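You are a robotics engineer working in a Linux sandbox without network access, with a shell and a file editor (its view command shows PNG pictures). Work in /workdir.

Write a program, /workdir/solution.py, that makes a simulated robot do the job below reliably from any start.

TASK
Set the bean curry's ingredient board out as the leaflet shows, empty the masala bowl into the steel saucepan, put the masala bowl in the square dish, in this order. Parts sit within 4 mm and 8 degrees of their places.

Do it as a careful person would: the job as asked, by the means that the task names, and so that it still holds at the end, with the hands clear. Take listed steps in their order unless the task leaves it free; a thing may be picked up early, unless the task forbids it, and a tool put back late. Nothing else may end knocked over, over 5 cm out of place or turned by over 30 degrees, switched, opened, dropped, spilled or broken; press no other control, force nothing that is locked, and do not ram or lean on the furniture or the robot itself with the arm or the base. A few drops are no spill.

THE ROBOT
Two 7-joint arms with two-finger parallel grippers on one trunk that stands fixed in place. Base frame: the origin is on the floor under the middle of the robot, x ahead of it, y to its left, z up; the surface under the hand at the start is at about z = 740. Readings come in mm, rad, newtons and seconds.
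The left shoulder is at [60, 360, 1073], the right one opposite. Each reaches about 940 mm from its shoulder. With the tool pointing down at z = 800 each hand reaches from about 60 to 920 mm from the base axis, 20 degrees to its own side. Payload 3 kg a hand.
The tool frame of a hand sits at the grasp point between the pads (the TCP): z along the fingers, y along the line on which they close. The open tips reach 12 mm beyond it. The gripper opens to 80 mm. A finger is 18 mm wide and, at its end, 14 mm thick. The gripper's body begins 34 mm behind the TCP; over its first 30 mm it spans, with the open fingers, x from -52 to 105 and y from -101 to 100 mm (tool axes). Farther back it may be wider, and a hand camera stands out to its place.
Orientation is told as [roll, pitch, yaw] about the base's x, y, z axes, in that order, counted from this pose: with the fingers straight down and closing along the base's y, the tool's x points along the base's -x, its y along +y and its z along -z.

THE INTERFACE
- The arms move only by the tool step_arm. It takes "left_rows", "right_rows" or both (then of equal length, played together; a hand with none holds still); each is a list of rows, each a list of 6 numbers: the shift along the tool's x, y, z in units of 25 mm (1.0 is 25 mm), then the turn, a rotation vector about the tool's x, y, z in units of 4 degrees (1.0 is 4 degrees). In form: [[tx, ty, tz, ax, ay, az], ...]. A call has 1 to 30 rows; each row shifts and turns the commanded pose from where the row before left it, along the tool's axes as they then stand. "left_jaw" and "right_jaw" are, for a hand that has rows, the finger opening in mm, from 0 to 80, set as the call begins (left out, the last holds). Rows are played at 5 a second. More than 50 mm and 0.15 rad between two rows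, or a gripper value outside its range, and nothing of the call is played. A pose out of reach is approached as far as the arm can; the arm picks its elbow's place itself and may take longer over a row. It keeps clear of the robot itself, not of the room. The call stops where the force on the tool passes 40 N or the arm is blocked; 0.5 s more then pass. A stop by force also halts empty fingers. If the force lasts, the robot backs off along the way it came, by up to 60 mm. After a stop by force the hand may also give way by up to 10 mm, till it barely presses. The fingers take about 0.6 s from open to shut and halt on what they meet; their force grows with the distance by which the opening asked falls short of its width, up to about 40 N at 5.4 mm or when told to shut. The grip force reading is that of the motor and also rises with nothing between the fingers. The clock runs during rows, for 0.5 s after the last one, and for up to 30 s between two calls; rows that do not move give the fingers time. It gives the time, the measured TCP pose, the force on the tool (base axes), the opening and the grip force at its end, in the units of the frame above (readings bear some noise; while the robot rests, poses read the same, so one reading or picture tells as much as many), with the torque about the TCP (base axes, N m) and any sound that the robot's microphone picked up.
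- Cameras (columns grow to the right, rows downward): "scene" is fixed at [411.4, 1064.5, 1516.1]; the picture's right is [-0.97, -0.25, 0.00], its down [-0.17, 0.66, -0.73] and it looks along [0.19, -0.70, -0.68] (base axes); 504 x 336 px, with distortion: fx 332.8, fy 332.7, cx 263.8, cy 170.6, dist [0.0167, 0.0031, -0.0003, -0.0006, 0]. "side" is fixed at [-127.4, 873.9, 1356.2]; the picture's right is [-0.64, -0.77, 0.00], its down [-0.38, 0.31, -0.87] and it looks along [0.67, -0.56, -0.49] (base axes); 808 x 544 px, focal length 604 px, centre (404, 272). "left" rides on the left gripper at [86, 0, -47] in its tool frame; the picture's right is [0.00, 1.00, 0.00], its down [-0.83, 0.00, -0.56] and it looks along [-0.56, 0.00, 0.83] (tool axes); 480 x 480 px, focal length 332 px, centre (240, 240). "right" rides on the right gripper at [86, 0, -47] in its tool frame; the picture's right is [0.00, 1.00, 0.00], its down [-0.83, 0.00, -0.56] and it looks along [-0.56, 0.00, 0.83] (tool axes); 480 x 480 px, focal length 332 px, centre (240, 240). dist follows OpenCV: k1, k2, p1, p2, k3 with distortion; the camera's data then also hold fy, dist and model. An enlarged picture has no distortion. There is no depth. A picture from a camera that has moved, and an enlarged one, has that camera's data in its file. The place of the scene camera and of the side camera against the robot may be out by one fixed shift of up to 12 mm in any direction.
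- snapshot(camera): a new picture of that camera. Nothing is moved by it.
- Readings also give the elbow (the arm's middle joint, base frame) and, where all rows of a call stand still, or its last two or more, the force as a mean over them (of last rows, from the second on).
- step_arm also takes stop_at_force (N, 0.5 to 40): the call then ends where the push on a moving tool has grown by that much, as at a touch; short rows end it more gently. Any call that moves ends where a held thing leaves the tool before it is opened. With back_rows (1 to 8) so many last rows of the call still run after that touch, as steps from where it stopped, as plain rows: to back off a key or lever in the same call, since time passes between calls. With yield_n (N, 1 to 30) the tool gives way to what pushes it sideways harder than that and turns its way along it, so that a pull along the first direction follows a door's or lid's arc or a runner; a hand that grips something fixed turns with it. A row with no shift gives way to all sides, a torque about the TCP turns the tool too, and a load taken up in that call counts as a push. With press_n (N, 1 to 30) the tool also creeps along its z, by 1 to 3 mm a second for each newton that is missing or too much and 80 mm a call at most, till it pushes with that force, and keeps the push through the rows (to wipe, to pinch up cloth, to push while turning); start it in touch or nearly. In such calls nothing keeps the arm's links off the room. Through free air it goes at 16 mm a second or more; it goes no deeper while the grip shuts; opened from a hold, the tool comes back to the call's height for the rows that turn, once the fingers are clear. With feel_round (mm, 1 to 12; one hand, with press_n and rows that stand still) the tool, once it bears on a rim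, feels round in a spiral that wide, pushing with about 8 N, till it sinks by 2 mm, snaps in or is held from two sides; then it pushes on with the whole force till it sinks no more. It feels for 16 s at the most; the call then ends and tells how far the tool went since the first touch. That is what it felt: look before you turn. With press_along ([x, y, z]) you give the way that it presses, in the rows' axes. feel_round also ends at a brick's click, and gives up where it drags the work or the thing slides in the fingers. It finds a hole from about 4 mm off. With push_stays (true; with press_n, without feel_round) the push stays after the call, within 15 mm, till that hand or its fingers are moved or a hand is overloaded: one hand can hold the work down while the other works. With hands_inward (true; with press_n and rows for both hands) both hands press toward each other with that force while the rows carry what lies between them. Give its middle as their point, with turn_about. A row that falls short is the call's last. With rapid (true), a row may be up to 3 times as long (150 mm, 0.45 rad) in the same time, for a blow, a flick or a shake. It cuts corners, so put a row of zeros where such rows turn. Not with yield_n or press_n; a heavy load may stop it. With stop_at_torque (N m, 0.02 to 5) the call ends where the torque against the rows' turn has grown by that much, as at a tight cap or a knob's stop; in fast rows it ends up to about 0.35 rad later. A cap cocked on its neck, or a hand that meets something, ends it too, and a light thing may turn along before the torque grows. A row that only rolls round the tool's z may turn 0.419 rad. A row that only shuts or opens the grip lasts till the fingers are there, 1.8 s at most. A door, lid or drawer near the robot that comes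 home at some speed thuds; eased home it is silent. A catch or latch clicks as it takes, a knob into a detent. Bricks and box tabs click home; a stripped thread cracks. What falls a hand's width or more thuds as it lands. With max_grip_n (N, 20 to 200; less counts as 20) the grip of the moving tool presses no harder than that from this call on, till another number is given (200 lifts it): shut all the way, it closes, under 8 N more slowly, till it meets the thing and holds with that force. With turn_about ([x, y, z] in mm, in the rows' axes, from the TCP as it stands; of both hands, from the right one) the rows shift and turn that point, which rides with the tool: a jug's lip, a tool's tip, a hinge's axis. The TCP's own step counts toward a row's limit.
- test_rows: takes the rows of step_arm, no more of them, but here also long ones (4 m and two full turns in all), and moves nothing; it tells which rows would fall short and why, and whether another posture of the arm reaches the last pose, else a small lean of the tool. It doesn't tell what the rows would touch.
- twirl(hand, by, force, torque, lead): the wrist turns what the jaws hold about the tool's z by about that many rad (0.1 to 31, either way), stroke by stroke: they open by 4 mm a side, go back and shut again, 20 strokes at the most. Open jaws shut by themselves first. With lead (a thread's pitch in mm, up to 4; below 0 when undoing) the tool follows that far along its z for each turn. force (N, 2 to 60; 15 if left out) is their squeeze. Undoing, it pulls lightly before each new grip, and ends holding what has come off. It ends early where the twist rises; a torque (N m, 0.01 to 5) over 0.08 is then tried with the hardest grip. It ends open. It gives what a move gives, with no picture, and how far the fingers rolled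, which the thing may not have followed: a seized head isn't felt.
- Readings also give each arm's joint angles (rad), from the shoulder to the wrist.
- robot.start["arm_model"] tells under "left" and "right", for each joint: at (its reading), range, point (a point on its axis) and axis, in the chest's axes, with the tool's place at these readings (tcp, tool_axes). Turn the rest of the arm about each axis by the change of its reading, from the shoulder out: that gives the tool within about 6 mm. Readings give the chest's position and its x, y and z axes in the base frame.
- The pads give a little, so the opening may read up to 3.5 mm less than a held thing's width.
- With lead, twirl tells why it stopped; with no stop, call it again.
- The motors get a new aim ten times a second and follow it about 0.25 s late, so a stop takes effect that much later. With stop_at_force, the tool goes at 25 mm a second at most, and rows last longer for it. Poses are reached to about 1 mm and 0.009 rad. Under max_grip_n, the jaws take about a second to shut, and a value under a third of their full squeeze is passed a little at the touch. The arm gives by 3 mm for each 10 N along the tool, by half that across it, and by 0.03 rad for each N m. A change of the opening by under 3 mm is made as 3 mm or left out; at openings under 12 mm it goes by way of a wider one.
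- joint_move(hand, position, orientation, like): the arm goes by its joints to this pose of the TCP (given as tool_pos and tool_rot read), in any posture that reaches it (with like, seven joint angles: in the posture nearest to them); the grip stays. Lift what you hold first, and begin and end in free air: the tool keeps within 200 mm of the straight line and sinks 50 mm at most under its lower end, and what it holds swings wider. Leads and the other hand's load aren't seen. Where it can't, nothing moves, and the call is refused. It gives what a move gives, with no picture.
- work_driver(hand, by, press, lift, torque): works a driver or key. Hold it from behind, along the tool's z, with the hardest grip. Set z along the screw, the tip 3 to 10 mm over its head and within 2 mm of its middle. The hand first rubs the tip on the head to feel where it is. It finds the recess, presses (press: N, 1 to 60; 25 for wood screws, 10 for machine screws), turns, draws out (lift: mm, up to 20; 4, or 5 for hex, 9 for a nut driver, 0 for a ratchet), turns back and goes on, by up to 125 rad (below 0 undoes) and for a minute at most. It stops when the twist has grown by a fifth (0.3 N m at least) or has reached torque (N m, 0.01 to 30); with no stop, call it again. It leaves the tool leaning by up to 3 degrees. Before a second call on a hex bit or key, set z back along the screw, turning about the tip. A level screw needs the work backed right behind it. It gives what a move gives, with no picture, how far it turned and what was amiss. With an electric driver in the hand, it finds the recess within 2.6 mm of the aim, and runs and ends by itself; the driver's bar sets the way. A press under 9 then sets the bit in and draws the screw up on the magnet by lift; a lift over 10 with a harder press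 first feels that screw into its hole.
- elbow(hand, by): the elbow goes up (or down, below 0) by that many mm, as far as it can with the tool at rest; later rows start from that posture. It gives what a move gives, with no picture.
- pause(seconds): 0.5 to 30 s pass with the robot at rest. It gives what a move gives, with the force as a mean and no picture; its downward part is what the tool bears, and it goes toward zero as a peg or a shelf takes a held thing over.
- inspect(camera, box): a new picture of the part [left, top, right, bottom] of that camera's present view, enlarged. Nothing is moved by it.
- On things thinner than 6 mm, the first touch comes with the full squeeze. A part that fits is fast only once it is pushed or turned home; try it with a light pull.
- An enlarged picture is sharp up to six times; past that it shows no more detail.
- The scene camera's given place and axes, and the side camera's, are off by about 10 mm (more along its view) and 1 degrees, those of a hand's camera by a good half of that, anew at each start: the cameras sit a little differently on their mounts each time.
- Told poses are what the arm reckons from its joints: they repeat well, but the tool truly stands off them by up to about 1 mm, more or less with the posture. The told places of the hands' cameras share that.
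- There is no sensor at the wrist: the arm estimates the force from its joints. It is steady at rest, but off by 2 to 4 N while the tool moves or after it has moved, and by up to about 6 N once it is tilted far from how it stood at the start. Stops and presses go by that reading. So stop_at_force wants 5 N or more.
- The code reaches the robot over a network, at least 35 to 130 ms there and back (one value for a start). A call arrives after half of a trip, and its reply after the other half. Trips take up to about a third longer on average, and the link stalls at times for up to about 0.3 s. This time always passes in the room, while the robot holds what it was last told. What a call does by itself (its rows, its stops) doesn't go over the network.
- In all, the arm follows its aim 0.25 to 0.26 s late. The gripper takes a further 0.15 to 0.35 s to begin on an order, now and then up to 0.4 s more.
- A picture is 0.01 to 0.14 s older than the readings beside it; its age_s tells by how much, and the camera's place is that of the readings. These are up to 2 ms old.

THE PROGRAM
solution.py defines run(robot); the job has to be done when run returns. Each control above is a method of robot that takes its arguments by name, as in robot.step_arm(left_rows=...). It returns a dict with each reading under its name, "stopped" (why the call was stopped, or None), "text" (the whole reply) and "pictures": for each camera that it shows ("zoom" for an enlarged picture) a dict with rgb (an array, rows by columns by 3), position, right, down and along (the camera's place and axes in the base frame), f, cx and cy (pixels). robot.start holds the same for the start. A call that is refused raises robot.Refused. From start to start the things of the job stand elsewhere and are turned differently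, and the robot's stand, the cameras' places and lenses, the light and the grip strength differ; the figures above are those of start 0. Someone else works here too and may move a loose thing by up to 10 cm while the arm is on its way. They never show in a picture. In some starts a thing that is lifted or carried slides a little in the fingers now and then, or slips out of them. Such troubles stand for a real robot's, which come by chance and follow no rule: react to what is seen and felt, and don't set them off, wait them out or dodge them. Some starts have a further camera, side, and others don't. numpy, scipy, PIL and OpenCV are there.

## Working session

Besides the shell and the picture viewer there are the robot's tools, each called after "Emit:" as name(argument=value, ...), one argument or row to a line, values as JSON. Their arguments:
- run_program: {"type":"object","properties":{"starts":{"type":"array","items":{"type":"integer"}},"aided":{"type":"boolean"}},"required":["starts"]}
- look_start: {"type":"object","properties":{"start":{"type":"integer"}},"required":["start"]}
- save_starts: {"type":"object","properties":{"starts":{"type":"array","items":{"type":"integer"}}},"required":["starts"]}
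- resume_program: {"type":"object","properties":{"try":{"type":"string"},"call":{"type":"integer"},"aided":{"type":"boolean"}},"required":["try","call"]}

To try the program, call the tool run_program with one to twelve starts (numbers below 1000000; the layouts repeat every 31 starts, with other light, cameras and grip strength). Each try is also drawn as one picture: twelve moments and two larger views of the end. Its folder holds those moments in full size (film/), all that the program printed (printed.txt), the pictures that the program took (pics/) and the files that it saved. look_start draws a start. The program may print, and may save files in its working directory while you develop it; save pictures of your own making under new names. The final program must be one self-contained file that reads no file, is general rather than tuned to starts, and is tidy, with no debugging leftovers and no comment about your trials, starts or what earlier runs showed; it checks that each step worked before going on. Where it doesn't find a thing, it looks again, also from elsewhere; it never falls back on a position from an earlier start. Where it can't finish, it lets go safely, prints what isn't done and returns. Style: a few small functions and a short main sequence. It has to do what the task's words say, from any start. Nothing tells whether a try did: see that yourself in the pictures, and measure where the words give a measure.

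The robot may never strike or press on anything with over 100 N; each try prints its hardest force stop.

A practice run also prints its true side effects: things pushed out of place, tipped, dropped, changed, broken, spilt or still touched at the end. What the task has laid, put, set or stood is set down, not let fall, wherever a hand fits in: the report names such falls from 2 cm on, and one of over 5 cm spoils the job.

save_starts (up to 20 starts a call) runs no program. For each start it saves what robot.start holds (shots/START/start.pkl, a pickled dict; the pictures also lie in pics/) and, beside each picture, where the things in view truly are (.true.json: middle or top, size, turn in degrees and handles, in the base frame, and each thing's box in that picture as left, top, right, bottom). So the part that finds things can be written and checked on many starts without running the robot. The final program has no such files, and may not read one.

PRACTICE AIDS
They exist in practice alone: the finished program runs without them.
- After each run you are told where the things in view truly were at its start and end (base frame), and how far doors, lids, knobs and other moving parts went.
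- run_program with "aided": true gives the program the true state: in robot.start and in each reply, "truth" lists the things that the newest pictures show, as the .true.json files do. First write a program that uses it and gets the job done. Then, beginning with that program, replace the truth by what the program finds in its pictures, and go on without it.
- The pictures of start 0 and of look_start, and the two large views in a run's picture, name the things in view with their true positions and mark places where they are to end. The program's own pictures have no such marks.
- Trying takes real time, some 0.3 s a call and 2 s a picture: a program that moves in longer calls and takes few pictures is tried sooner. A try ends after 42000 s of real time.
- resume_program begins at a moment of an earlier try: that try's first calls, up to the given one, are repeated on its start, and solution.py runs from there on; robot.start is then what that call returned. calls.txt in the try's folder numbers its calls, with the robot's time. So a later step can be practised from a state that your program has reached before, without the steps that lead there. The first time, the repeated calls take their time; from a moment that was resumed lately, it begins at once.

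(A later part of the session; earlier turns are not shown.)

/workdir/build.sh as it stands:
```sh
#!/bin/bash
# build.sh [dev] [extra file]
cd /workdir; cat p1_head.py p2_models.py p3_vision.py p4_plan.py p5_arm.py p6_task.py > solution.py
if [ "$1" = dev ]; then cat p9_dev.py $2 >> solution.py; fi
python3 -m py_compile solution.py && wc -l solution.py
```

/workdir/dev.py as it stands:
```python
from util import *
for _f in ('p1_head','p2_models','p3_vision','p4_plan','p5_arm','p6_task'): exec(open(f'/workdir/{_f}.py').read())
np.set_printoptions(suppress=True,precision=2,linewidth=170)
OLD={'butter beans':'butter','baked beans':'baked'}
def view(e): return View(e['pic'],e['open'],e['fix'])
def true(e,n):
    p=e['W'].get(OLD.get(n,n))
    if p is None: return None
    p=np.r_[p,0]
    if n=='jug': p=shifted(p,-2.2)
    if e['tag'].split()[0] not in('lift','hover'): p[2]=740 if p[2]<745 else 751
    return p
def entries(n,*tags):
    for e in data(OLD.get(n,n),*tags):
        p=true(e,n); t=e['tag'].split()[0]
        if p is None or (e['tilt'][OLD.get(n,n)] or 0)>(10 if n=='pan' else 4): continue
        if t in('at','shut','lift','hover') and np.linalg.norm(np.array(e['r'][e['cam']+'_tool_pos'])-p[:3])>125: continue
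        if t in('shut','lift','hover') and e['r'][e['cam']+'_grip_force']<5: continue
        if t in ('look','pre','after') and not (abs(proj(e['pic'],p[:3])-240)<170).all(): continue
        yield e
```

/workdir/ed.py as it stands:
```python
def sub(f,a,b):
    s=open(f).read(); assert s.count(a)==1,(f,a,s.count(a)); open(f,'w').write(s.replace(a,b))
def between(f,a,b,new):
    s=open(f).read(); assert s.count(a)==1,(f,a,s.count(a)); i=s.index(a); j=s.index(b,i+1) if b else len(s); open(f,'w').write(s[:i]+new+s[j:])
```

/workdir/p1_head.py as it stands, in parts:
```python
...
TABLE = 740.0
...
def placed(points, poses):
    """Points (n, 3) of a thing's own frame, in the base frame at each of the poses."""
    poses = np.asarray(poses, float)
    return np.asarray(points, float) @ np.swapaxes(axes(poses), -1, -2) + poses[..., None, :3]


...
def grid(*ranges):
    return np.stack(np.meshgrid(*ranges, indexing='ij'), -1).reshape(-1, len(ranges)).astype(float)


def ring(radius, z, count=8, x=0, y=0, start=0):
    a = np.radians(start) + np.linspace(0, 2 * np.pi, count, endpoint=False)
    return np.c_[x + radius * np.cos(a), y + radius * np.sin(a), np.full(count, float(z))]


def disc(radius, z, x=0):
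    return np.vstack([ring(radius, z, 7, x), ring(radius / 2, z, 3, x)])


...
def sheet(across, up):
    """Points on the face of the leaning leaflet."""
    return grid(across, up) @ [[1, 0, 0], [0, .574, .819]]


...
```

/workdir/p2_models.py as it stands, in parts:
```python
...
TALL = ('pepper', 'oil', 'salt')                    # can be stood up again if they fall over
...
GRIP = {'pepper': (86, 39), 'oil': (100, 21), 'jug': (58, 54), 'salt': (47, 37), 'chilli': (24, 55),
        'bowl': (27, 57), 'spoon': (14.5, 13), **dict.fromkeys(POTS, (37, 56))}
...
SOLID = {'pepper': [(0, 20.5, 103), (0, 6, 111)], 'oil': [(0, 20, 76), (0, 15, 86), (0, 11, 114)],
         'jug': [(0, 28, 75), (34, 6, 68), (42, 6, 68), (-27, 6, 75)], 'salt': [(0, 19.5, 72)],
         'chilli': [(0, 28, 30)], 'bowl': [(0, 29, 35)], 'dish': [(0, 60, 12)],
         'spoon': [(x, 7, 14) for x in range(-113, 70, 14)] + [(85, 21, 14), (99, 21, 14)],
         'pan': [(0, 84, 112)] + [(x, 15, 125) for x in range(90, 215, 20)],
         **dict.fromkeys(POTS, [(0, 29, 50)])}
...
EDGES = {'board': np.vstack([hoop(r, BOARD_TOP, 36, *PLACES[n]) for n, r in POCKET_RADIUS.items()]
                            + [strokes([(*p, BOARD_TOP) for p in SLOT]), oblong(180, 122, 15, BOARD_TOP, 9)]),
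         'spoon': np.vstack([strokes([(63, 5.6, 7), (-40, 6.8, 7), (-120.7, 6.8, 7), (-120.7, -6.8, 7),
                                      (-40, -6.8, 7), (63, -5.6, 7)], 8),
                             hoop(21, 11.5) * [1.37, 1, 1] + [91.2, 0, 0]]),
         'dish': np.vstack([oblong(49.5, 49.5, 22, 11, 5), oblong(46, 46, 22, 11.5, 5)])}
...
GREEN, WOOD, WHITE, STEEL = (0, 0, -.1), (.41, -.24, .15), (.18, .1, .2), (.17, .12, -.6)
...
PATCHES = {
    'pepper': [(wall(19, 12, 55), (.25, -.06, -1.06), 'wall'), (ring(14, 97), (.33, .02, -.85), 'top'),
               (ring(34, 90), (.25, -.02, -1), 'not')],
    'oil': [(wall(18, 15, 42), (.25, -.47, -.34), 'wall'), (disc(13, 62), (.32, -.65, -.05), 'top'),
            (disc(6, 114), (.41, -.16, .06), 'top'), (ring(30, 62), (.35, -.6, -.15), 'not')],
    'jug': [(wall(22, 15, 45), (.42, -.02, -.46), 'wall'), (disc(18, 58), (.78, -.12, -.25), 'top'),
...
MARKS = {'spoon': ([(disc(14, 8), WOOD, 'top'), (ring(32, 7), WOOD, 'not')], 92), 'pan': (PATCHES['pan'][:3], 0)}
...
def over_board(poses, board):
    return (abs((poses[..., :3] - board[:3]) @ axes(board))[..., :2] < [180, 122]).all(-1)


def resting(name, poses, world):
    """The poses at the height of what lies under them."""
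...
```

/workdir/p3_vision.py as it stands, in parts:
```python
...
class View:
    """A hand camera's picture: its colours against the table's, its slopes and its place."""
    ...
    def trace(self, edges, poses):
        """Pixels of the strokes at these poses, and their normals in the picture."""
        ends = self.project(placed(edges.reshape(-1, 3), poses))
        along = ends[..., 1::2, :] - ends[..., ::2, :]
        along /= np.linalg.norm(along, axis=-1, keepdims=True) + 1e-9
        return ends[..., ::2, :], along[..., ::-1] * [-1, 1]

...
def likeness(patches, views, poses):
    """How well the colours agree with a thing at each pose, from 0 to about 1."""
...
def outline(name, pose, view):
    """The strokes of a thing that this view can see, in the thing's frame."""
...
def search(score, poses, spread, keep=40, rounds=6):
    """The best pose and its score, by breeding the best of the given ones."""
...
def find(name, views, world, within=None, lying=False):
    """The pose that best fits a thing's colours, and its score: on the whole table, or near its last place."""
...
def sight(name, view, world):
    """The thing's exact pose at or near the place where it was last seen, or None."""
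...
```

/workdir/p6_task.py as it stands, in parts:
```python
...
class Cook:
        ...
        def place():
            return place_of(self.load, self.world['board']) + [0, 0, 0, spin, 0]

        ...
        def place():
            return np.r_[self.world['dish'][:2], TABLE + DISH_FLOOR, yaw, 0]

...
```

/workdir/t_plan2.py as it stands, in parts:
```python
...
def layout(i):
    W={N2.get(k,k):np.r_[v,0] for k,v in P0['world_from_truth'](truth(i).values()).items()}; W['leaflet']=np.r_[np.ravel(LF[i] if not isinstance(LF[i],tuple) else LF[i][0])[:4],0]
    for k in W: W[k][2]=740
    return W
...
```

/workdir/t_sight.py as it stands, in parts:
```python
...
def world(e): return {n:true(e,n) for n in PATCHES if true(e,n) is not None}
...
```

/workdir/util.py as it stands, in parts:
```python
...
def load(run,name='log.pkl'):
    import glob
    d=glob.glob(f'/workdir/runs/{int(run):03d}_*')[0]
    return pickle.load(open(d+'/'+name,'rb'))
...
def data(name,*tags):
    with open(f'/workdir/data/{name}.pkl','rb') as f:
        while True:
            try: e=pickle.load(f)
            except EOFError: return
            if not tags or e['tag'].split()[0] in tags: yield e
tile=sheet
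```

```bash
cd /workdir && ./build.sh dev
```

```text
1096 solution.py
```

Emit:
run_program(
  starts=[62,70],
)

```text
start 62: the program ran to its end; ended at 139 s after 66 calls; force stops 0; side effects: none; picture: runs/012_start62/film.png
truly, at the start (base frame, mm): ingredient board middle [568.0, 249.0, 749.0], turned -94.0 degrees; curry spoon middle [417.0, 578.0, 747.0], turned 94.0 degrees; oil cruet middle [758.0, 377.0, 797.0], turned -7.0 degrees; pepper grinder middle [775.0, 276.0, 795.0], turned -3.0 degrees; salt cellar middle [790.0, 546.0, 776.0], turned -102.0 degrees; tomato jug middle [797.0, 142.0, 778.0], turned -179.0 degrees; chickpea pot middle [508.0, 506.0, 765.0], turned -135.0 degrees; butter bean pot middle [542.0, 609.0, 765.0], turned -118.0 degrees; baked bean pot middle [648.0, 618.0, 765.0], turned -63.0 degrees; chilli dish middle [757.0, 471.0, 755.0], turned 178.0 degrees; masala bowl middle [654.0, -31.0, 757.0], turned 20.0 degrees; steel saucepan middle [733.0, -226.0, 795.0], turned -19.0 degrees; saucer top [477.0, -164.0, 744.0], turned -99.0 degrees; square dish middle [477.0, -164.0, 746.0], turned -99.0 degrees
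truly, at the end (base frame, mm): ingredient board middle [568.0, 249.0, 749.0], turned -94.0 degrees; curry spoon middle [417.0, 578.0, 747.0], turned 94.0 degrees; oil cruet middle [758.0, 377.0, 797.0], turned -7.0 degrees; pepper grinder middle [775.0, 276.0, 795.0], turned -3.0 degrees; salt cellar middle [790.0, 546.0, 776.0], turned -102.0 degrees; tomato jug middle [797.0, 142.0, 778.0], turned -179.0 degrees; chickpea pot middle [508.0, 506.0, 765.0], turned -135.0 degrees; butter bean pot middle [542.0, 609.0, 765.0], turned -118.0 degrees; baked bean pot middle [648.0, 618.0, 765.0], turned -63.0 degrees; chilli dish middle [757.0, 471.0, 755.0], turned 178.0 degrees; masala bowl middle [654.0, -31.0, 757.0], turned 20.0 degrees; steel saucepan middle [733.0, -226.0, 795.0], turned -19.0 degrees; saucer top [477.0, -164.0, 744.0], turned -99.0 degrees
Trouble: the left arm did not get there (out of reach).
Trouble: the left arm did not get there (out of reach).
Trouble: the left arm did not get there (out of reach).
Trouble: the left arm did not get there (out of reach).
Trouble: the left arm did not get there (out of reach).
Trouble: the left arm did not get there (out of reach).
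Stopped: the left arm did not get there (out of reach).
Not done: set out the pepper, set out the oil, set out the jug, set out the salt, set out the butter beans, set out the chickpeas, set out the chilli, set out the baked beans, set out the spoon, empty the masala bowl and put it in the dish

start 70: the program ran to its end; ended at 751 s after 385 calls; force stops 0; side effects: none; picture: runs/012_start70/film.png
truly, at the start (base frame, mm): ingredient board middle [676.0, -61.0, 749.0], turned -89.0 degrees; curry spoon middle [688.0, 170.0, 747.0], turned -3.0 degrees; oil cruet middle [857.0, 412.0, 797.0], turned -77.0 degrees; pepper grinder middle [888.0, 194.0, 795.0], turned -134.0 degrees; salt cellar middle [866.0, 19.0, 776.0], turned -168.0 degrees; tomato jug middle [898.0, -89.0, 778.0], turned -160.0 degrees; chickpea pot middle [688.0, 462.0, 765.0], turned -36.0 degrees; butter bean pot middle [542.0, 257.0, 765.0], turned -9.0 degrees; baked bean pot middle [836.0, 302.0, 765.0], turned -4.0 degrees; chilli dish middle [681.0, 328.0, 755.0], turned -15.0 degrees; masala bowl middle [553.0, -346.0, 757.0], turned -113.0 degrees; steel saucepan middle [864.0, -492.0, 788.0], turned -74.0 degrees; saucer top [565.0, -466.0, 744.0], turned -96.0 degrees
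truly, at the end (base frame, mm): ingredient board middle [677.0, -63.0, 749.0], turned -88.0 degrees; curry spoon middle [591.0, -63.0, 758.0], turned -89.0 degrees; oil cruet middle [758.0, 69.0, 808.0], turned -36.0 degrees; pepper grinder middle [759.0, -12.0, 806.0], turned -172.0 degrees; salt cellar middle [763.0, -91.0, 787.0], turned 95.0 degrees; tomato jug middle [765.0, -189.0, 789.0], turned -85.0 degrees; chickpea pot middle [669.0, 67.0, 776.0], turned -34.0 degrees; butter bean pot middle [672.0, -21.0, 776.0], turned -6.0 degrees; baked bean pot middle [674.0, -107.0, 776.0], turned -3.0 degrees; chilli dish middle [676.0, -192.0, 766.0], turned -65.0 degrees; masala bowl middle [565.0, -466.0, 761.0], turned -54.0 degrees; steel saucepan middle [864.0, -492.0, 788.0], turned -74.0 degrees; saucer top [565.0, -466.0, 744.0], turned -96.0 degrees; square dish middle [565.0, -466.0, 746.0], turned -96.0 degrees
Trouble: the jug did not go into its pocket.
Trouble: the chilli is not in the hand.
Trouble: the chilli is not in the hand.
Done.
```

```bash
cd /workdir && cat runs/012_start62/notes.txt | cut -c1-330 | head -20; echo; cut -c1-200 runs/012_start70/notes.txt | head -170
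```

```text
75.4 fit_board 11 [568.3 249.3 -94.1] 0.83
75.4 fit_board 11 [564.4 246.3  84.1] 0.32
107.4 fit_board 15 [567.9 248.9 -94.4] 0.99
107.4 fit_board 15 [559.9 249.6  85.3] 0.35
124.7 follow [ 313.5 -375.6  923.1 -195.    34. ] [ 334.8 -332.4  982.7 -192.9   32.2] out of reach ['left hand out of reach, approached as far as the arm can: row 6 (row 6: the arm would meet the other arm; short by 9.0 mm and 0.0 rad)']
127.4 follow [ 313.5 -375.6  923.1 -195.    34. ] [ 320.9 -359.6 1052.7 -194.3   33.2] out of reach ['left hand out of reach, approached as far as the arm can: row 4 (row 4: the arm would meet the other arm; short by 16.0 mm and 0.017 rad)']
128.8 follow [ 320.9 -359.6 1122.7 -194.3   33.2] [ 320.3 -359.4 1107.  -194.4   33.2] out of reach ['left hand out of reach, approached as far as the arm can: row 4 (row 4: the arm would meet the other arm; short by 16.0 mm and 0.0 rad)']
130.2 follow [ 313.5 -375.6  923.1 -195.    34. ] [ 314.3 -375.7 1073.  -194.8   34. ] out of reach ['left hand out of reach, approached as far as the arm can: row 4 (row 4: the arm would meet the other arm; short by 20.0 mm and 0.0 rad)']
131.3 follow [ 314.3 -375.7 1143.  -194.8   34. ] [ 314.2 -375.6 1108.4 -194.9   33.9] out of reach ['left hand out of reach, approached as far as the arm can: row 3 (row 3: the arm would meet the other arm; short by 18.0 mm and 0.0 rad)']
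132.8 follow [ 313.5 -375.6  923.1 -195.    34. ] [ 313.7 -375.5 1072.4 -195.1   34.2] out of reach ['left hand out of reach, approached as far as the arm can: row 4 (row 4: the arm would meet the other arm; short by 18.0 mm and 0.0 rad)']
133.9 follow [ 313.7 -375.5 1142.4 -195.1   34.2] [ 313.4 -375.4 1107.4 -195.2   34.2] out of reach ['left hand out of reach, approached as far as the arm can: row 3 (row 3: the arm would meet the other arm; short by 18.0 mm and 0.0 rad)']
135.3 follow [ 313.5 -375.6  923.1 -195.    34. ] [ 313.2 -375.3 1073.2 -195.1   34.2] out of reach ['left hand out of reach, approached as far as the arm can: row 4 (row 4: the arm would meet the other arm; short by 18.0 mm and 0.0 rad)']
136.5 follow [ 313.2 -375.3 1143.2 -195.1   34.2] [ 313.5 -375.3 1107.8 -195.    34.1] out of reach ['left hand out of reach, approached as far as the arm can: row 3 (row 3: the arm would meet the other arm; short by 18.0 mm and 0.0 rad)']
137.9 follow [ 313.5 -375.6  923.1 -195.    34. ] [ 314.  -375.  1072.8 -195.    33.8] out of reach ['left hand out of reach, approached as far as the arm can: row 4 (row 4: the arm would meet the other arm; short by 18.0 mm and 0.0 rad)']
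139.1 follow [ 314.  -375.  1142.8 -195.    33.8] [ 313.6 -375.3 1107.2 -195.    33.8] out of reach ['left hand out of reach, approached as far as the arm can: row 3 (row 3: the arm would meet the other arm; short by 17.0 mm and 0.0 rad)']

69.1 fit_board 11 [674.6 -59.5 -88.3] 0.94
69.1 fit_board 11 [666.8 -60.3  91.2] 0.34
103.6 fit_board 15 [676.7 -60.6 -88.3] 0.98
103.6 fit_board 15 [668.3 -61.   91.4] 0.37
116.2 sight 16 salt [867.1  19.4 740.    0.    0. ] d [ 2.5 -4.3]
116.2 plan_detour salt [ 520. -260.  740.    0.    0.]
136.3 sight 17 salt [866.8  18.2 740.    0.    0. ] d [-0.3 -1.2]
143.4 pick salt left [  0.   0.  47. 340. -36.] [ -0.2   0.2  47.8 -19.6 -35.9] 35.8 34.9
152.2 lower 0.2
162.5 sight 18 salt [ 520. -259.  740.    0.    0.] d [0. 1.]
171.9 sight 19 pepper [889.4 194.  740.    0.    0. ] d [ 4.  -2.7]
180.1 sight 20 pepper [890.2 192.6 740.    0.    0. ] d [ 0.8 -1.4]
187.2 pick pepper left [  0.   0.  86. 350. -28.] [ -0.5   0.6  86.1 -10.1 -27.9] 38.6 35.1
192.0 fit_board 21 [676.6 -62.4 -88.3] 0.99
194.5 fit_board 22 [676.5 -62.3 -88.3] 0.99
197.3 lower -0.2
206.4 sight 23 pepper [759.4 -10.  751.    0.    0. ] d [0.3 2.7]
206.4 fit_board 23 [676.9 -60.9 -88.3] 0.99
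206.4 is_set pepper [-0.1  1.5  0.  88.3]
213.2 sight 24 oil [858.9 412.6 740.    0.    0. ] d [ 2.4 -2.1]
221.5 sight 25 oil [858.3 410.7 740.    0.    0. ] d [-0.6 -1.9]
228.2 pick oil left [  0.   0. 100. 350. -20.] [  0.3   0.3 101.  -10.  -20.2] 20.7 28.3
234.0 fit_board 26 [677.5 -61.4 -88.5] 1.0
236.5 fit_board 27 [678.1 -61.9 -88.2] 1.0
239.3 lower 0.1
250.9 sight 28 oil [ 757.8   70.7  751.  -318.2    0. ] d [-0.3  1. ]
250.9 fit_board 28 [677.1 -60.4 -88.3] 0.97
250.9 is_set oil [   0.5   -0.3    0.  -229.9]
270.2 sight 29 jug [906.2 -84.2 740.    0.    0. ] d [-0.9 -2.8]
270.2 jug_turn 200.5 1.03
280.0 sight 31 jug [912.9 -84.1 740.    0.    0. ] d [6.7 0. ]
287.0 pick jug right [  0.    0.   65.9 160.  -45. ] [   0.3    0.1   66.2 -199.9  -45.1] 54.3 29.3
291.6 fit_board 32 [675.1 -62.1 -88.2] 0.84
294.1 fit_board 33 [675.1 -62.  -88.1] 0.76
296.4 lower 6.7
298.5 press_down {} [ 763.7 -178.8  823.9   72.1  -44.9] 
308.9 press_down {'feel_round': 4} [ 764.6 -188.6  823.5   72.5  -45.2] 
316.9 lower -0.1
329.5 sight 34 jug [905.  -82.1 740.  200.5   0. ] d [-8.  2.]
329.5 jug_turn 198.5 1.02
339.2 sight 36 jug [906. -83. 740.   0.   0.] d [ 1.  -0.9]
345.9 pick jug right [  0.    0.   65.9 170.  -45. ] [   0.3    0.1   65.6 -190.3  -45.2] 54.3 29.5
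350.7 fit_board 37 [676.8 -63.3 -88.2] 0.81
353.1 fit_board 38 [676.7 -63.3 -88.1] 0.75
355.4 lower 6.9
357.6 press_down {} [ 765.  -180.2  823.4   81.5  -45.8] 
360.9 press_down {'feel_round': 4} [ 764.5 -181.   816.9   81.6  -44.7]  it sank and bears again, or is held fro
369.3 sight 39 jug [ 762.9 -176.   751.     0.     0. ] d [-1.6  3.5]
369.3 jug_turn 275.5 0.59
369.3 fit_board 40 [676.  -61.3 -88.3] 0.95
369.3 is_set jug [ -0.6   1.7   0.  363.8]
374.1 sight 41 salt [ 518.  -256.1  740.     0.     0. ] d [-2.   2.9]
378.6 sight 42 salt [ 518.3 -257.8  740.     0.     0. ] d [ 0.3 -1.7]
385.3 pick salt right [  0.   0.  47. 130. -10.] [  0.9  -0.6  46.2 130.   -9.8] 34.7 31.0
390.5 fit_board 43 [676.8 -62.2 -88.2] 0.94
393.1 fit_board 44 [677.  -62.2 -88.2] 0.91
395.9 lower 1.7
404.6 sight 45 salt [761.6 -88.  751.  -78.2   0. ] d [-0.4  2.6]
404.6 fit_board 45 [676.  -60.9 -88.3] 0.97
404.6 is_set salt [ 0.7  1.5  0.  10.1]
411.0 sight 46 butter beans [539.7 258.9 740.    0.    0. ] d [-3.7 -1.9]
428.5 sight 47 butter beans [542.1 256.7 740.    0.    0. ] d [ 2.4 -2.2]
435.0 pick butter beans left [  0.   0.  37. 340.   0.] [ -0.4  -0.1  37.5 -20.1   0. ] 55.4 35.0
440.4 fit_board 48 [678.1 -63.6 -88.2] 1.0
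442.8 fit_board 49 [678.1 -63.6 -88.2] 0.94
445.7 lower 0.1
455.2 sight 50 butter beans [ 672.7  -20.   751.  -358.2    0. ] d [-0.   0.7]
455.2 fit_board 50 [677.9 -62.2 -88.2] 1.0
455.2 is_set butter beans [   0.1   -0.7    0.  -269.9]
462.4 sight 51 chickpeas [689.1 462.7 740.    0.    0. ] d [ 2.2 -1.9]
468.2 sight 52 chickpeas [688.4 461.9 740.    0.    0. ] d [-0.7 -0.9]
474.7 pick chickpeas left [  0.   0.  37. 310.   0.] [ -0.3  -0.2  36.8 -49.9  -0. ] 54.9 34.9
480.9 fit_board 53 [678.1 -63.  -88.1] 0.86
483.4 fit_board 54 [678.1 -61.7 -88.2] 0.76
486.2 lower 0.2
494.1 sight 55 chickpeas [ 670.1   67.3  751.  -358.2    0. ] d [0.2 0.2]
494.1 fit_board 55 [678.1 -62.1 -88.2] 1.0
494.1 is_set chickpeas [  -0.     0.6    0.  -269.9]
499.1 sight 56 chilli [682.  328.8 740.    0.    0. ] d [-0.8 -0.8]
507.0 sight 57 chilli [683.  327.6 740.    0.    0. ] d [ 1.  -1.2]
513.6 follow [682.8 327.6 808.   40.2 -20.3] [683.2 327.3 808.6  40.2 -20.3] stopped in row 3 (left hand): the held thing left the tool; the commanded pose is now the measured one []
513.6 pick TROUBLE the chilli is not in the hand
520.9 sight 58 chilli [683.8 325.  740.    0.    0. ] d [ 0.4 -2.4]
530.0 sight 59 chilli [683.1 325.5 740.    0.    0. ] d [-0.7  0.5]
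536.7 pick TROUBLE the chilli is not in the hand
544.2 sight 60 chilli [685.3 323.9 740.    0.    0. ] d [ 1.9 -1.1]
551.4 sight 61 chilli [686.8 323.2 740.    0.    0. ] d [ 1.5 -0.7]
558.3 pick chilli left [  0.   0.  24.  20. -20.] [ -0.4  -0.2  23.2  19.6 -20. ] 55.2 27.6
565.7 fit_board 62 [677.4 -63.9 -88.2] 0.98
568.3 fit_board 63 [677.1 -63.9 -88.1] 0.98
571.3 lower -0.1
582.7 sight 64 chilli [ 677.6 -191.6  751.     0.     0. ] d [0.3 1.3]
582.7 fit_board 64 [678.2 -62.6 -88.3] 0.97
582.7 is_set chilli [-0.4  0.1  0.  88.3]
590.1 sight 65 baked beans [837. 302. 740.   0.   0.] d [-0.7 -1.5]
599.4 sight 66 baked beans [837.3 300.7 740.    0.    0. ] d [ 0.3 -1.4]
606.1 pick baked beans left [  0.   0.  37.  10. -28.] [ -0.   -0.2  37.2  10.  -27.5] 54.9 35.0
613.4 fit_board 67 [679.1 -63.9 -88.6] 1.0
615.8 fit_board 68 [679.  -63.9 -88.6] 0.89
618.6 lower -0.1
630.3 sight 69 baked beans [ 675.5 -106.3  751.     1.4    0. ] d [-0.5  0.6]
630.3 fit_board 69 [678.  -62.9 -88.3] 1.0
630.3 is_set baked beans [ 0.3 -0.4  0.  89.7]
635.2 sight 70 spoon [688.9 170.2 740.  357.1   0. ] d [4.3 0.4]
644.0 sight 71 spoon [688.9 169.2 740.  357.1   0. ] d [ 0.  -0.9]
650.6 pick spoon left [-80.    0.   14.5   0.    0. ] [ -79.6    0.1   14.5 -360.4    0.2] 12.9 27.4
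656.5 fit_board 72 [677.6 -62.4 -88.1] 0.95
658.9 fit_board 73 [677.6 -62.3 -88.1] 0.92
661.3 lower 0.3
668.6 sight 74 spoon [590.5 -63.8 751.  -87.9   0. ] d [-1.2  1.3]
668.6 fit_board 74 [677.3 -61.7 -88.3] 0.89
668.6 is_set spoon [-0.9  0.5  0.   0.4]
685.6 sight 75 pan [ 844.5 -427.9  740.   288.     0. ] d [10.  -2.5]
691.0 sight 76 dish [ 563.8 -464.1  740.    -5.5    0. ] d [-0.5 11.2]
694.9 sight 77 bowl [ 553.  -343.5  740.     0.     0. ] d [1.  0.5]
701.2 sight 78 bowl [ 555.1 -343.4  740.     0.     0. ] d [2.1 0.1]
708.2 pick bowl right [  0.   0.  27.  30. -35.] [ -0.1  -0.1  27.3  30.4 -35.1] 57.1 34.9
708.2 plan_pour [ 852.  -440.9  915.   120.1   10. ]
716.2 sight 79 pan [ 849.5 -430.5  740.   288.     0. ] d [ 5.  -2.6]
727.9 masala_left 80 False
737.8 sight 81 dish [ 565.  -464.3  740.    -5.2    0. ] d [ 1.3 -0.3]
742.2 lower -0.5
```

View /workdir/runs/012_start70/film.png

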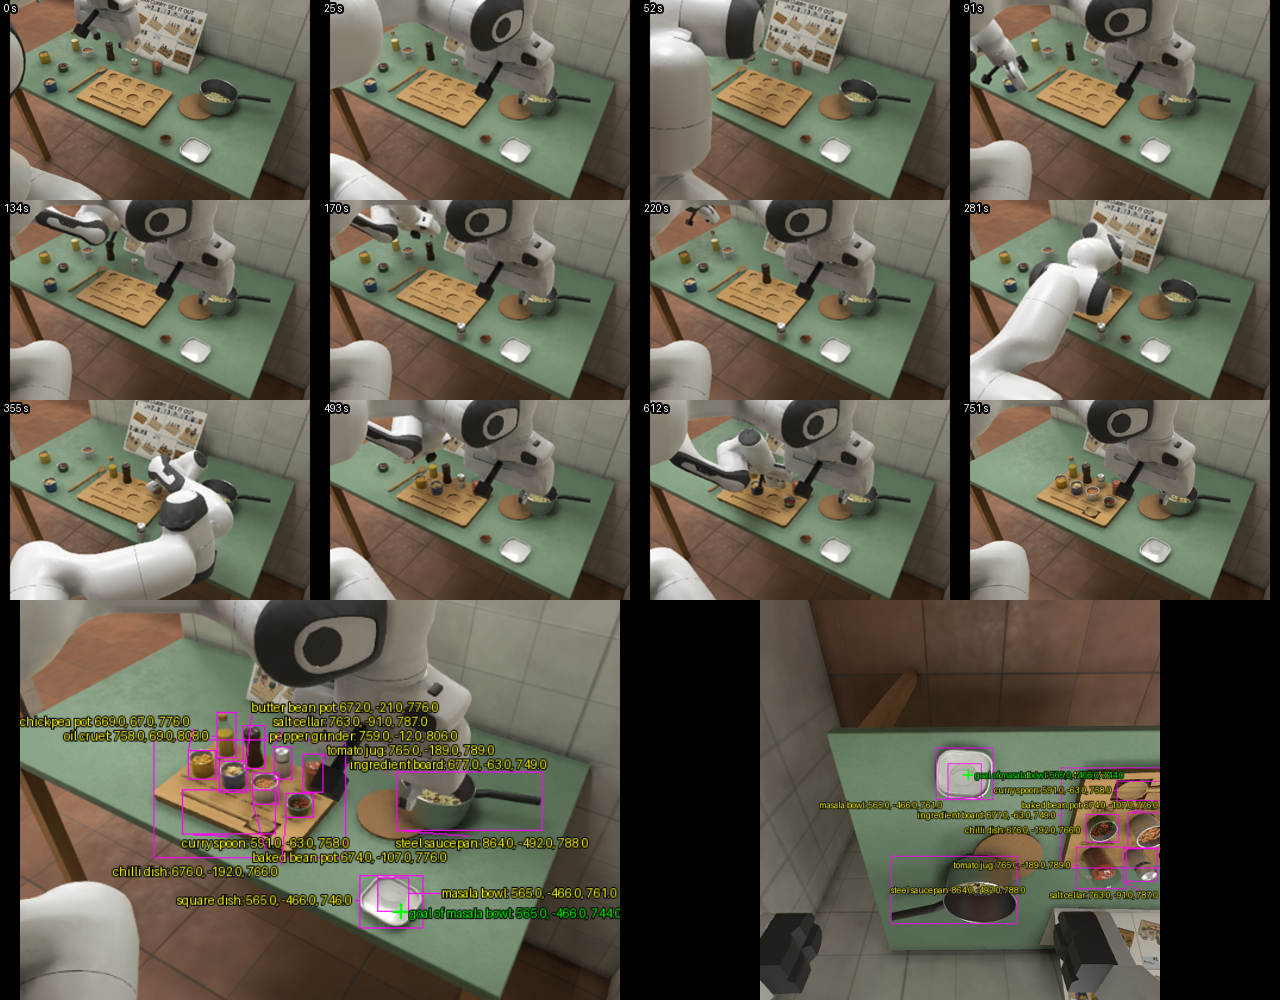

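```bash
cd /workdir && cat >> dev.py <<'E'
import glob
def log(start):
    d=sorted(glob.glob(f'/workdir/runs/*_start{start}'))[-1] if isinstance(start,int) else f'/workdir/runs/{start}'
    L=pickle.load(open(d+'/log.pkl','rb'))
    for e in L: e['pic']['rgb']=cv2.imdecode(e['pic']['rgb'],1)
    return L
def lview(e,fix=None): return View(e['pic'],e['open'],e['fix'] if fix is None else fix,e['green'])
def draw(e,items=(),k=1,fix=None):
    v=lview(e,fix); im=cv2.resize(e['pic']['rgb'],None,fx=k,fy=k,interpolation=cv2.INTER_CUBIC)
    for n,p,c in items:
        E=EDGES['board'] if n=='board' else outline(n,np.array(p,float),v)
        for u in (v.trace(E,np.array(p,float))[0] if len(E) else ()): cv2.circle(im,tuple(np.int32((u+.5)*k)),1,c,-1)
    return im
def survey_views(L):
    fix={e['hand']:e['fix'] for e in L}
    return [lview(e,fix[e['hand']]) for e in L[:8]]
E
cat > t1.py <<'E'
from dev import *
L=log(70); R,G_=(255,0,0),(0,255,255)
sheet([draw(L[31],[('jug',[912.9,-84.1,740,0,0],R),('jug',[907,-84,740,0,0],G_)]),draw(L[36]),draw(L[80]),draw(L[79],[('pan',[849.5,-430.5,740,0,0],R)]),draw(L[33],[('board',[675.1,-62,740,-88.1,0],R)]),draw(L[81])],3,'a')
L=log(62); V=survey_views(L); W={'board':np.array([568,249,740,-94.4,0])}
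for n in TALL:
    for ly in (False,True): print(n,ly,find(n,V,W,lying=ly))
E
python3 t1.py; ls runs/012_start70
```

```text
calls.txt
film
film.png
log.pkl
notes.txt
pics
printed.txt
solution.pyTraceback (most recent call last):
  File "/workdir/t1.py", line 3, in <module>
    sheet([draw(L[31],[('jug',[912.9,-84.1,740,0,0],R),('jug',[907,-84,740,0,0],G_)]),draw(L[36]),draw(L[80]),draw(L[79],[('pan',[849.5,-430.5,740,0,0],R)]),draw(L[33],[('board',[675.1,-62,740,-88.1,0],R)]),draw(L[81])],3,'a')
    ~~~~~^^^^^^^^^^^^^^^^^^^^^^^^^^^^^^^^^^^^^^^^^^^^^^^^^^^^^^^^^^^^^^^^^^^^^^^^^^^^^^^^^^^^^^^^^^^^^^^^^^^^^^^^^^^^^^^^^^^^^^^^^^^^^^^^^^^^^^^^^^^^^^^^^^^^^^^^^^^^^^^^^^^^^^^^^^^^^^^^^^^^^^^^^^^^^^^^^^^^^^^^^^^^^^^^^^^^^^^^^
TypeError: sheet() takes 2 positional arguments but 3 were given
```

View /workdir/v/a.png

```text
The path /workdir/v/a.png does not exist. Please provide a valid path.
```

```bash
cd /workdir && sed -i 's/^sheet(/tile(/' t1.py && python3 t1.py
```

```text
pepper False (array([ 361.5 , -390.58,  740.  ,    0.  ,    0.  ]), np.float64(0.5711250737833915))
pepper True (array([ 465.62, -537.29,  760.5 ,  171.38,   90.  ]), np.float64(0.46761647173541615))
oil False (array([761.37, 371.17, 740.  ,   0.  ,   0.  ]), np.float64(0.770205888903079))
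oil True (array([815.88, 371.98, 760.  , 180.99,  90.  ]), np.float64(0.3324995772027451))
salt False (array([798.64, 540.08, 740.  ,   0.  ,   0.  ]), np.float64(0.6761872592306323))
salt True (array([1000.62, -532.57,  759.5 ,  135.25,   90.  ]), np.float64(0.37080872330355336))
```

View /workdir/v/a.png

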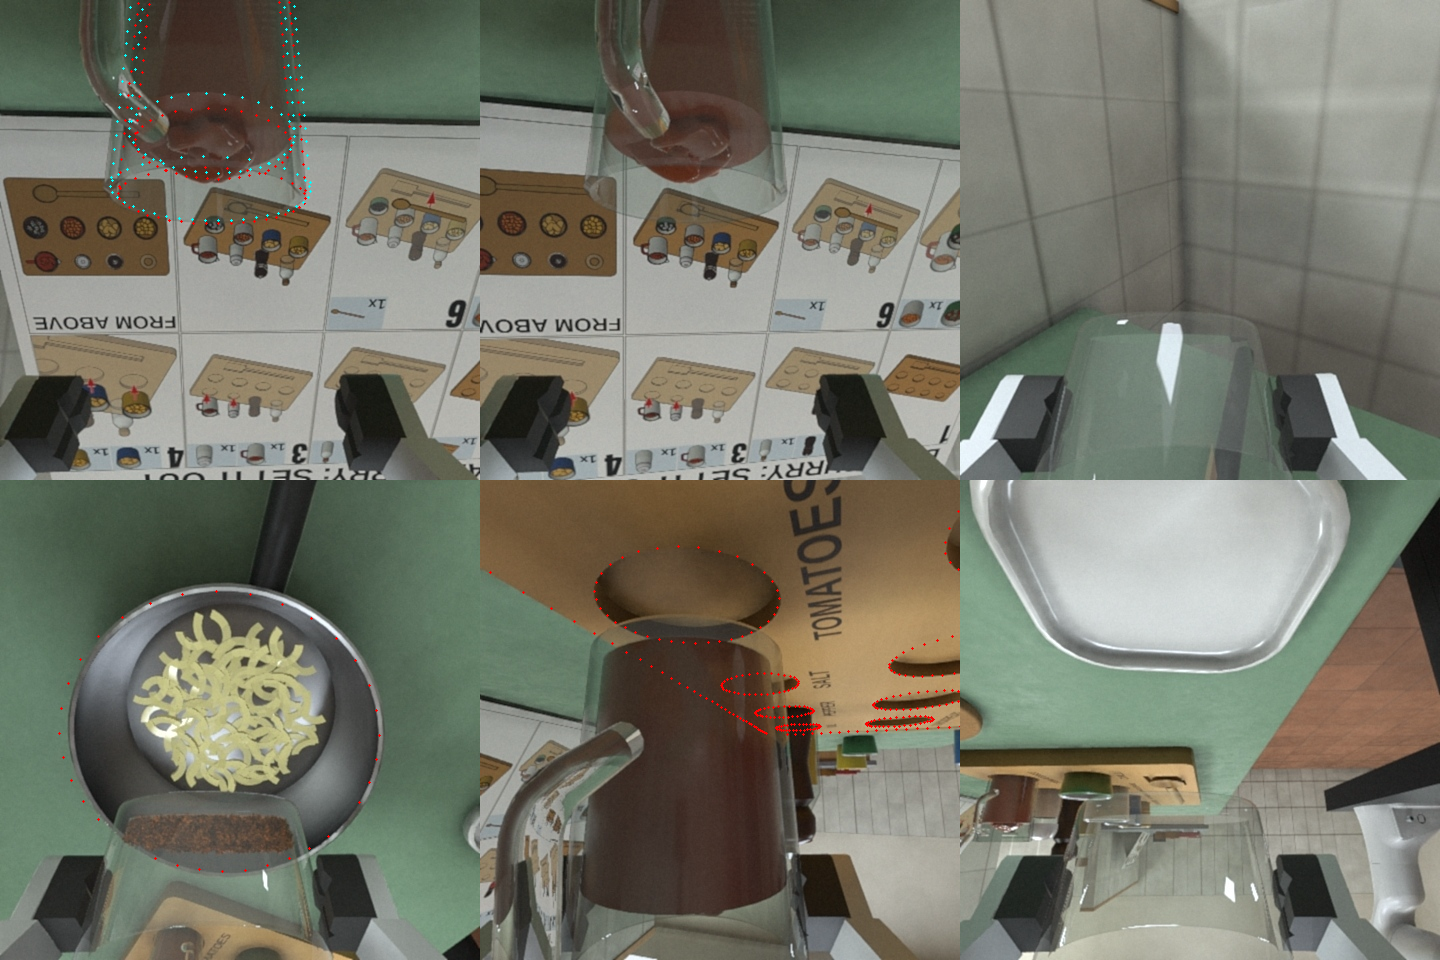

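```bash
cd /workdir && cat t_find.py | head -30; cat mkdata.py; ls -la data runs/010_start32
```

```text
from util import *; import plan0,time,glob,sys; from vis1 import *
np.set_printoptions(suppress=True,precision=2,linewidth=170)
for d in sorted(glob.glob('runs/007*')):
    s=int(d.split('start')[1]); L=pickle.load(open(d+'/log.pkl','rb')); W=plan0.world_from_truth(truth(s%31).values())
    V=[View(l['pic']) for l in L if l['tag']=='survey']
    for n in LOOKS.copy():
        if n=='tmp': continue
        t=time.time(); p,sc=find(n,V); e=p-W.get(n,0); e[3]=(e[3]+180)%360-180
        print(s,n.ljust(10),e,round(sc,2),likeness(n,V,p[None],True),round(time.time()-t,1))
import sys,glob; from util import *
exec(open('plan0.py').read()); exec(open('vis1.py').read().replace("else list(range(10))","else [0,1,3,4,5,6,7,8,9]"))
np.set_printoptions(suppress=True,precision=1,linewidth=170)
for d in sorted(glob.glob('runs/010_*')+glob.glob('runs/008_*')):
    L=pickle.load(open(d+'/log.pkl','rb')); s=int(d.split('start')[1]); W=world_from_truth(truth(s%31).values()); fix={}; out=[]
    for h in('left','right'):
        C=[View(e['pic']) for e in L if e['tag']=='calib' and e['cam']==h]
        b,fix[h],sup,_=fit_board(C,W['board'],np.zeros(6),(20,12,7,4,2.5,2)); out+=[b-W['board'],round(sup,2)]
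    print(s,*out)
    for e in L:
        h=e['cam']; e['fix']=fix[h]; e['W']=world_from_truth(e['truth']); e['open']=e['r'][h+'_opening']; e['start']=s
        e['tilt']={NAMES.get(a['name']):a.get('tilt') for a in e['truth']}
        for k in('truth',): e.pop(k)
        e['r'].pop('text')
    for t in set(e['tag'].split()[-1] for e in L):
        with open(f'data/{t}.pkl','ab') as f:
            for e in L:
                if e['tag'].split()[-1]==t: pickle.dump(e,f)
data:
total 782468
drwxr-xr-x 2 agent agent      4096 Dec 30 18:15 .
drwxr-xr-x 9 agent agent      4096 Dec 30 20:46 ..
-rw-r--r-- 1 agent agent  54308752 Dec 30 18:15 baked.pkl
-rw-r--r-- 1 agent agent   5570130 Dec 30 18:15 bowl.pkl
-rw-r--r-- 1 agent agent  59875361 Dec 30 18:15 butter.pkl
-rw-r--r-- 1 agent agent  77928491 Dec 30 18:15 calib.pkl
-rw-r--r-- 1 agent agent  61270391 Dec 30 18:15 chickpeas.pkl
-rw-r--r-- 1 agent agent  54306811 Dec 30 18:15 chilli.pkl
-rw-r--r-- 1 agent agent   5570130 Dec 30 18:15 dish.pkl
-rw-r--r-- 1 agent agent 127395206 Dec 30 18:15 jug.pkl
-rw-r--r-- 1 agent agent  70995792 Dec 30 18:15 oil.pkl
-rw-r--r-- 1 agent agent   5570122 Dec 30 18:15 pan.pkl
-rw-r--r-- 1 agent agent  85592412 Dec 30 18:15 pepper.pkl
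-rw-r--r-- 1 agent agent  60569008 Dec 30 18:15 salt.pkl
-rw-r--r-- 1 agent agent  54310036 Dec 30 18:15 spoon.pkl
-rw-r--r-- 1 agent agent  77928528 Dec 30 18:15 survey.pkl

runs/010_start32:
total 29240
drwxr-xr-x  4 agent agent     4096 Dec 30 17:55 .
drwxr-xr-x 28 agent agent     4096 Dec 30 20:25 ..
-rw-r--r--  1 agent agent     2311 Jan  1  1970 calls.txt
drwxr-xr-x  2 agent agent     4096 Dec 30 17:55 film
-rw-r--r--  1 agent agent  1384072 Jan  1  1970 film.png
-rw-r--r--  1 agent agent 28507347 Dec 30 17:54 log.pkl
drwxr-xr-x  2 agent agent     4096 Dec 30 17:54 pics
-rw-r--r--  1 agent agent      633 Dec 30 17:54 printed.txt
-rw-r--r--  1 agent agent    22212 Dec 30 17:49 solution.py
```

```bash
cd /workdir && python3 - <<'E'
from ed import *
between('p3_vision.py','def find(name','def sight(','''def find(name, views, world, within=None, lying=False, not_at=None):
    """The pose that best fits a thing's colours, and its score: on the whole table, or near its last place."""
    poses, patches = grid(range(280, 1020, 9), range(-700, 850, 9), [0], [0], [0]), PATCHES[name]
    mark, offset = ([(disc(12, 36), patches[0][1], 'top')], 28) if lying else MARKS.get(name, (None, 0))
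    if within:
        poses = poses[np.linalg.norm((poses - world[name])[:, :2], axis=1) < within + offset]
    if not_at is not None:
        poses = poses[np.linalg.norm((poses - not_at)[:, :2], axis=1) > 50 + offset]

    def score(patches, poses):
        around = [(ring(65, 0, 12), GREEN, 'top')], views, poses * [1, 1, 0, 0, 0] + [0, 0, TABLE, 0, 0]
        on_table = 1 if within or name not in GRIP else np.clip(likeness(*around) * 1.6, over_board(poses, world['board']), 1)
        return likeness(patches, views, poses) * on_table

    poses = resting(name, poses, world)
    if mark:
        poses = poses[np.argsort(-score(mark, poses))[:60]]
        poses = (poses[:, None] + grid([0], [0], [0], range(0, 360, 4), [0])).reshape(-1, 5)
        poses[:, :3] = placed([[-offset, 0, 0]], poses)[:, 0]
        poses = resting(name, poses + [0, 0, 0, 0, 90 * lying], world)
    return search(lambda p: score(patches, p), poses, np.array([4, 4, 0, 3 * bool(mark), 0]))


''')
E
cat > t_survey.py <<'E'
from t_plan2 import *
import sys,itertools
def sets():
    if 'old' in sys.argv:
        for s,g in itertools.groupby(data('survey'),lambda e:e['start']): yield s,[view(e) for e in g]
    for a in sys.argv[1:]:
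        if a.isdigit(): yield int(a),survey_views(log(int(a)))
for s,V in sets():
    W=layout(s%31); out=[]
    for n in SOLID:
        if n not in W: continue
        p,sc=find(n,V,W); f,fs=find(n,V,W,not_at=W[n]); e=np.linalg.norm((p-W[n])[:2])
        if n in TALL:
            q,qs=find(n,V,W,lying=True)
            if qs>fs: f,fs=q,qs
        if e>20 or fs>.7*sc: out.append(f'{n} e{e:.0f} {sc:.2f}/{fs:.2f}@{f[0]:.0f},{f[1]:.0f}{"L" if f[4] else ""}')
    print(s,out,flush=True)
E
time python3 t_survey.py old 62 70
```

```text
0 ['pepper e3 0.62/0.45@363,-391', 'dish e6 0.94/0.69@526,-167', 'spoon e7 0.69/0.60@446,182', 'pan e4 0.60/0.47@706,-210']
11 ['salt e3 0.77/0.56@1002,-639L', 'chilli e2 0.60/0.45@488,-248', 'dish e9 0.94/0.68@946,-79', 'spoon e8 0.68/0.54@703,-43', 'pan e12 0.48/0.41@749,-271']
32 ['pepper e2 0.65/0.48@353,-431', 'chilli e2 0.61/0.51@466,-248', 'dish e5 0.94/0.78@482,-401', 'pan e11 0.53/0.38@738,-391']
33 ['pepper e2 0.63/0.51@357,-389', 'dish e6 0.96/0.77@511,-278', 'pan e10 0.54/0.41@716,-165']
34 ['pepper e3 0.63/0.52@315,-562', 'chilli e3 0.59/0.43@350,-81', 'dish e6 0.93/0.75@444,-343', 'spoon e6 0.80/0.58@422,-74', 'pan e19 0.44/0.37@771,-223']
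35 ['pepper e3 0.65/0.51@356,-380', 'dish e5 0.96/0.79@488,-261', 'pan e12 0.52/0.40@734,-271']
37 ['pepper e3 0.72/0.53@360,-397', 'chilli e2 0.56/0.41@512,-89', 'dish e6 0.96/0.72@484,-260', 'pan e12 0.48/0.39@653,-214']
38 ['pepper e2 0.61/0.51@355,-423', 'salt e2 0.64/0.48@520,-705L', 'chilli e2 0.61/0.49@463,-281', 'dish e8 0.95/0.69@508,-461', 'pan e7 0.53/0.38@830,-365']
40 ['pepper e10 0.73/0.51@481,603L', 'salt e5 0.72/0.51@981,-7', 'dish e9 0.91/0.67@565,-257', 'pan e11 0.45/0.36@859,-256']
41 ['pepper e3 0.66/0.51@998,811L', 'salt e4 0.71/0.50@493,627L', 'chilli e1 0.60/0.42@549,-104', 'dish e8 0.95/0.80@551,-252', 'pan e12 0.54/0.42@788,-149']
43 ['dish e12 0.97/0.77@601,-415', 'spoon e9 0.74/0.58@738,-74', 'pan e8 0.49/0.40@807,-326']
44 ['pepper e3 0.64/0.48@319,-512', 'chilli e2 0.49/0.49@371,-147', 'dish e7 0.95/0.81@441,-280', 'spoon e7 0.72/0.56@414,198', 'pan e12 0.52/0.43@709,-245']
45 ['pepper e14 0.45/0.42@684,-542L', 'dish e3 0.94/0.71@531,-306', 'spoon e5 0.74/0.55@737,207', 'pan e16 0.43/0.34@745,-275']
46 ['salt e1 0.62/0.43@961,-5', 'dish e8 0.92/0.67@956,19', 'pan e12 0.58/0.45@787,-262']
62 ['pepper e9 0.51/0.50@362,-387', 'salt e10 0.68/0.47@797,555L', 'dish e12 0.96/0.77@489,-194', 'spoon e9 0.74/0.56@559,73', 'pan e15 0.47/0.37@691,-239', 'butter beans e6 0.69/0.51@426,522']
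70 ['pepper e3 0.57/0.42@861,193L', 'dish e9 0.96/0.69@612,-471', 'pan e15 0.43/0.37@818,-412']
real	4m27.566s
user	4m30.564s
sys	0m8.667s
```

```bash
cd /workdir && cat > t1.py <<'E'
from dev import *
L=log(62); fix={e['hand']:e['fix'] for e in L}; R=(255,0,0)
tile([draw(e,[('pepper',[362,-387,740,0,0],R),('pepper',[775,276,740,0,0],R)],fix=fix[e['hand']]) for e in L[:8]],4,'a',(400,400))
V=survey_views(L)
for p in ([362,-387,740,0,0],[775,276,740,0,0]):
    p=np.array([p],float); print([round(likeness([(a,b,'top' if k=='not' else k)],V,p)[0],2) for a,b,k in PATCHES['pepper']],likeness([(ring(65,0,12),GREEN,'top')],V,p))
E
python3 t1.py
```

```text
[np.float64(0.53), np.float64(0.66), np.float64(0.08)] [0.56]
[np.float64(0.43), np.float64(0.43), np.float64(0.16)] [0.79]
```

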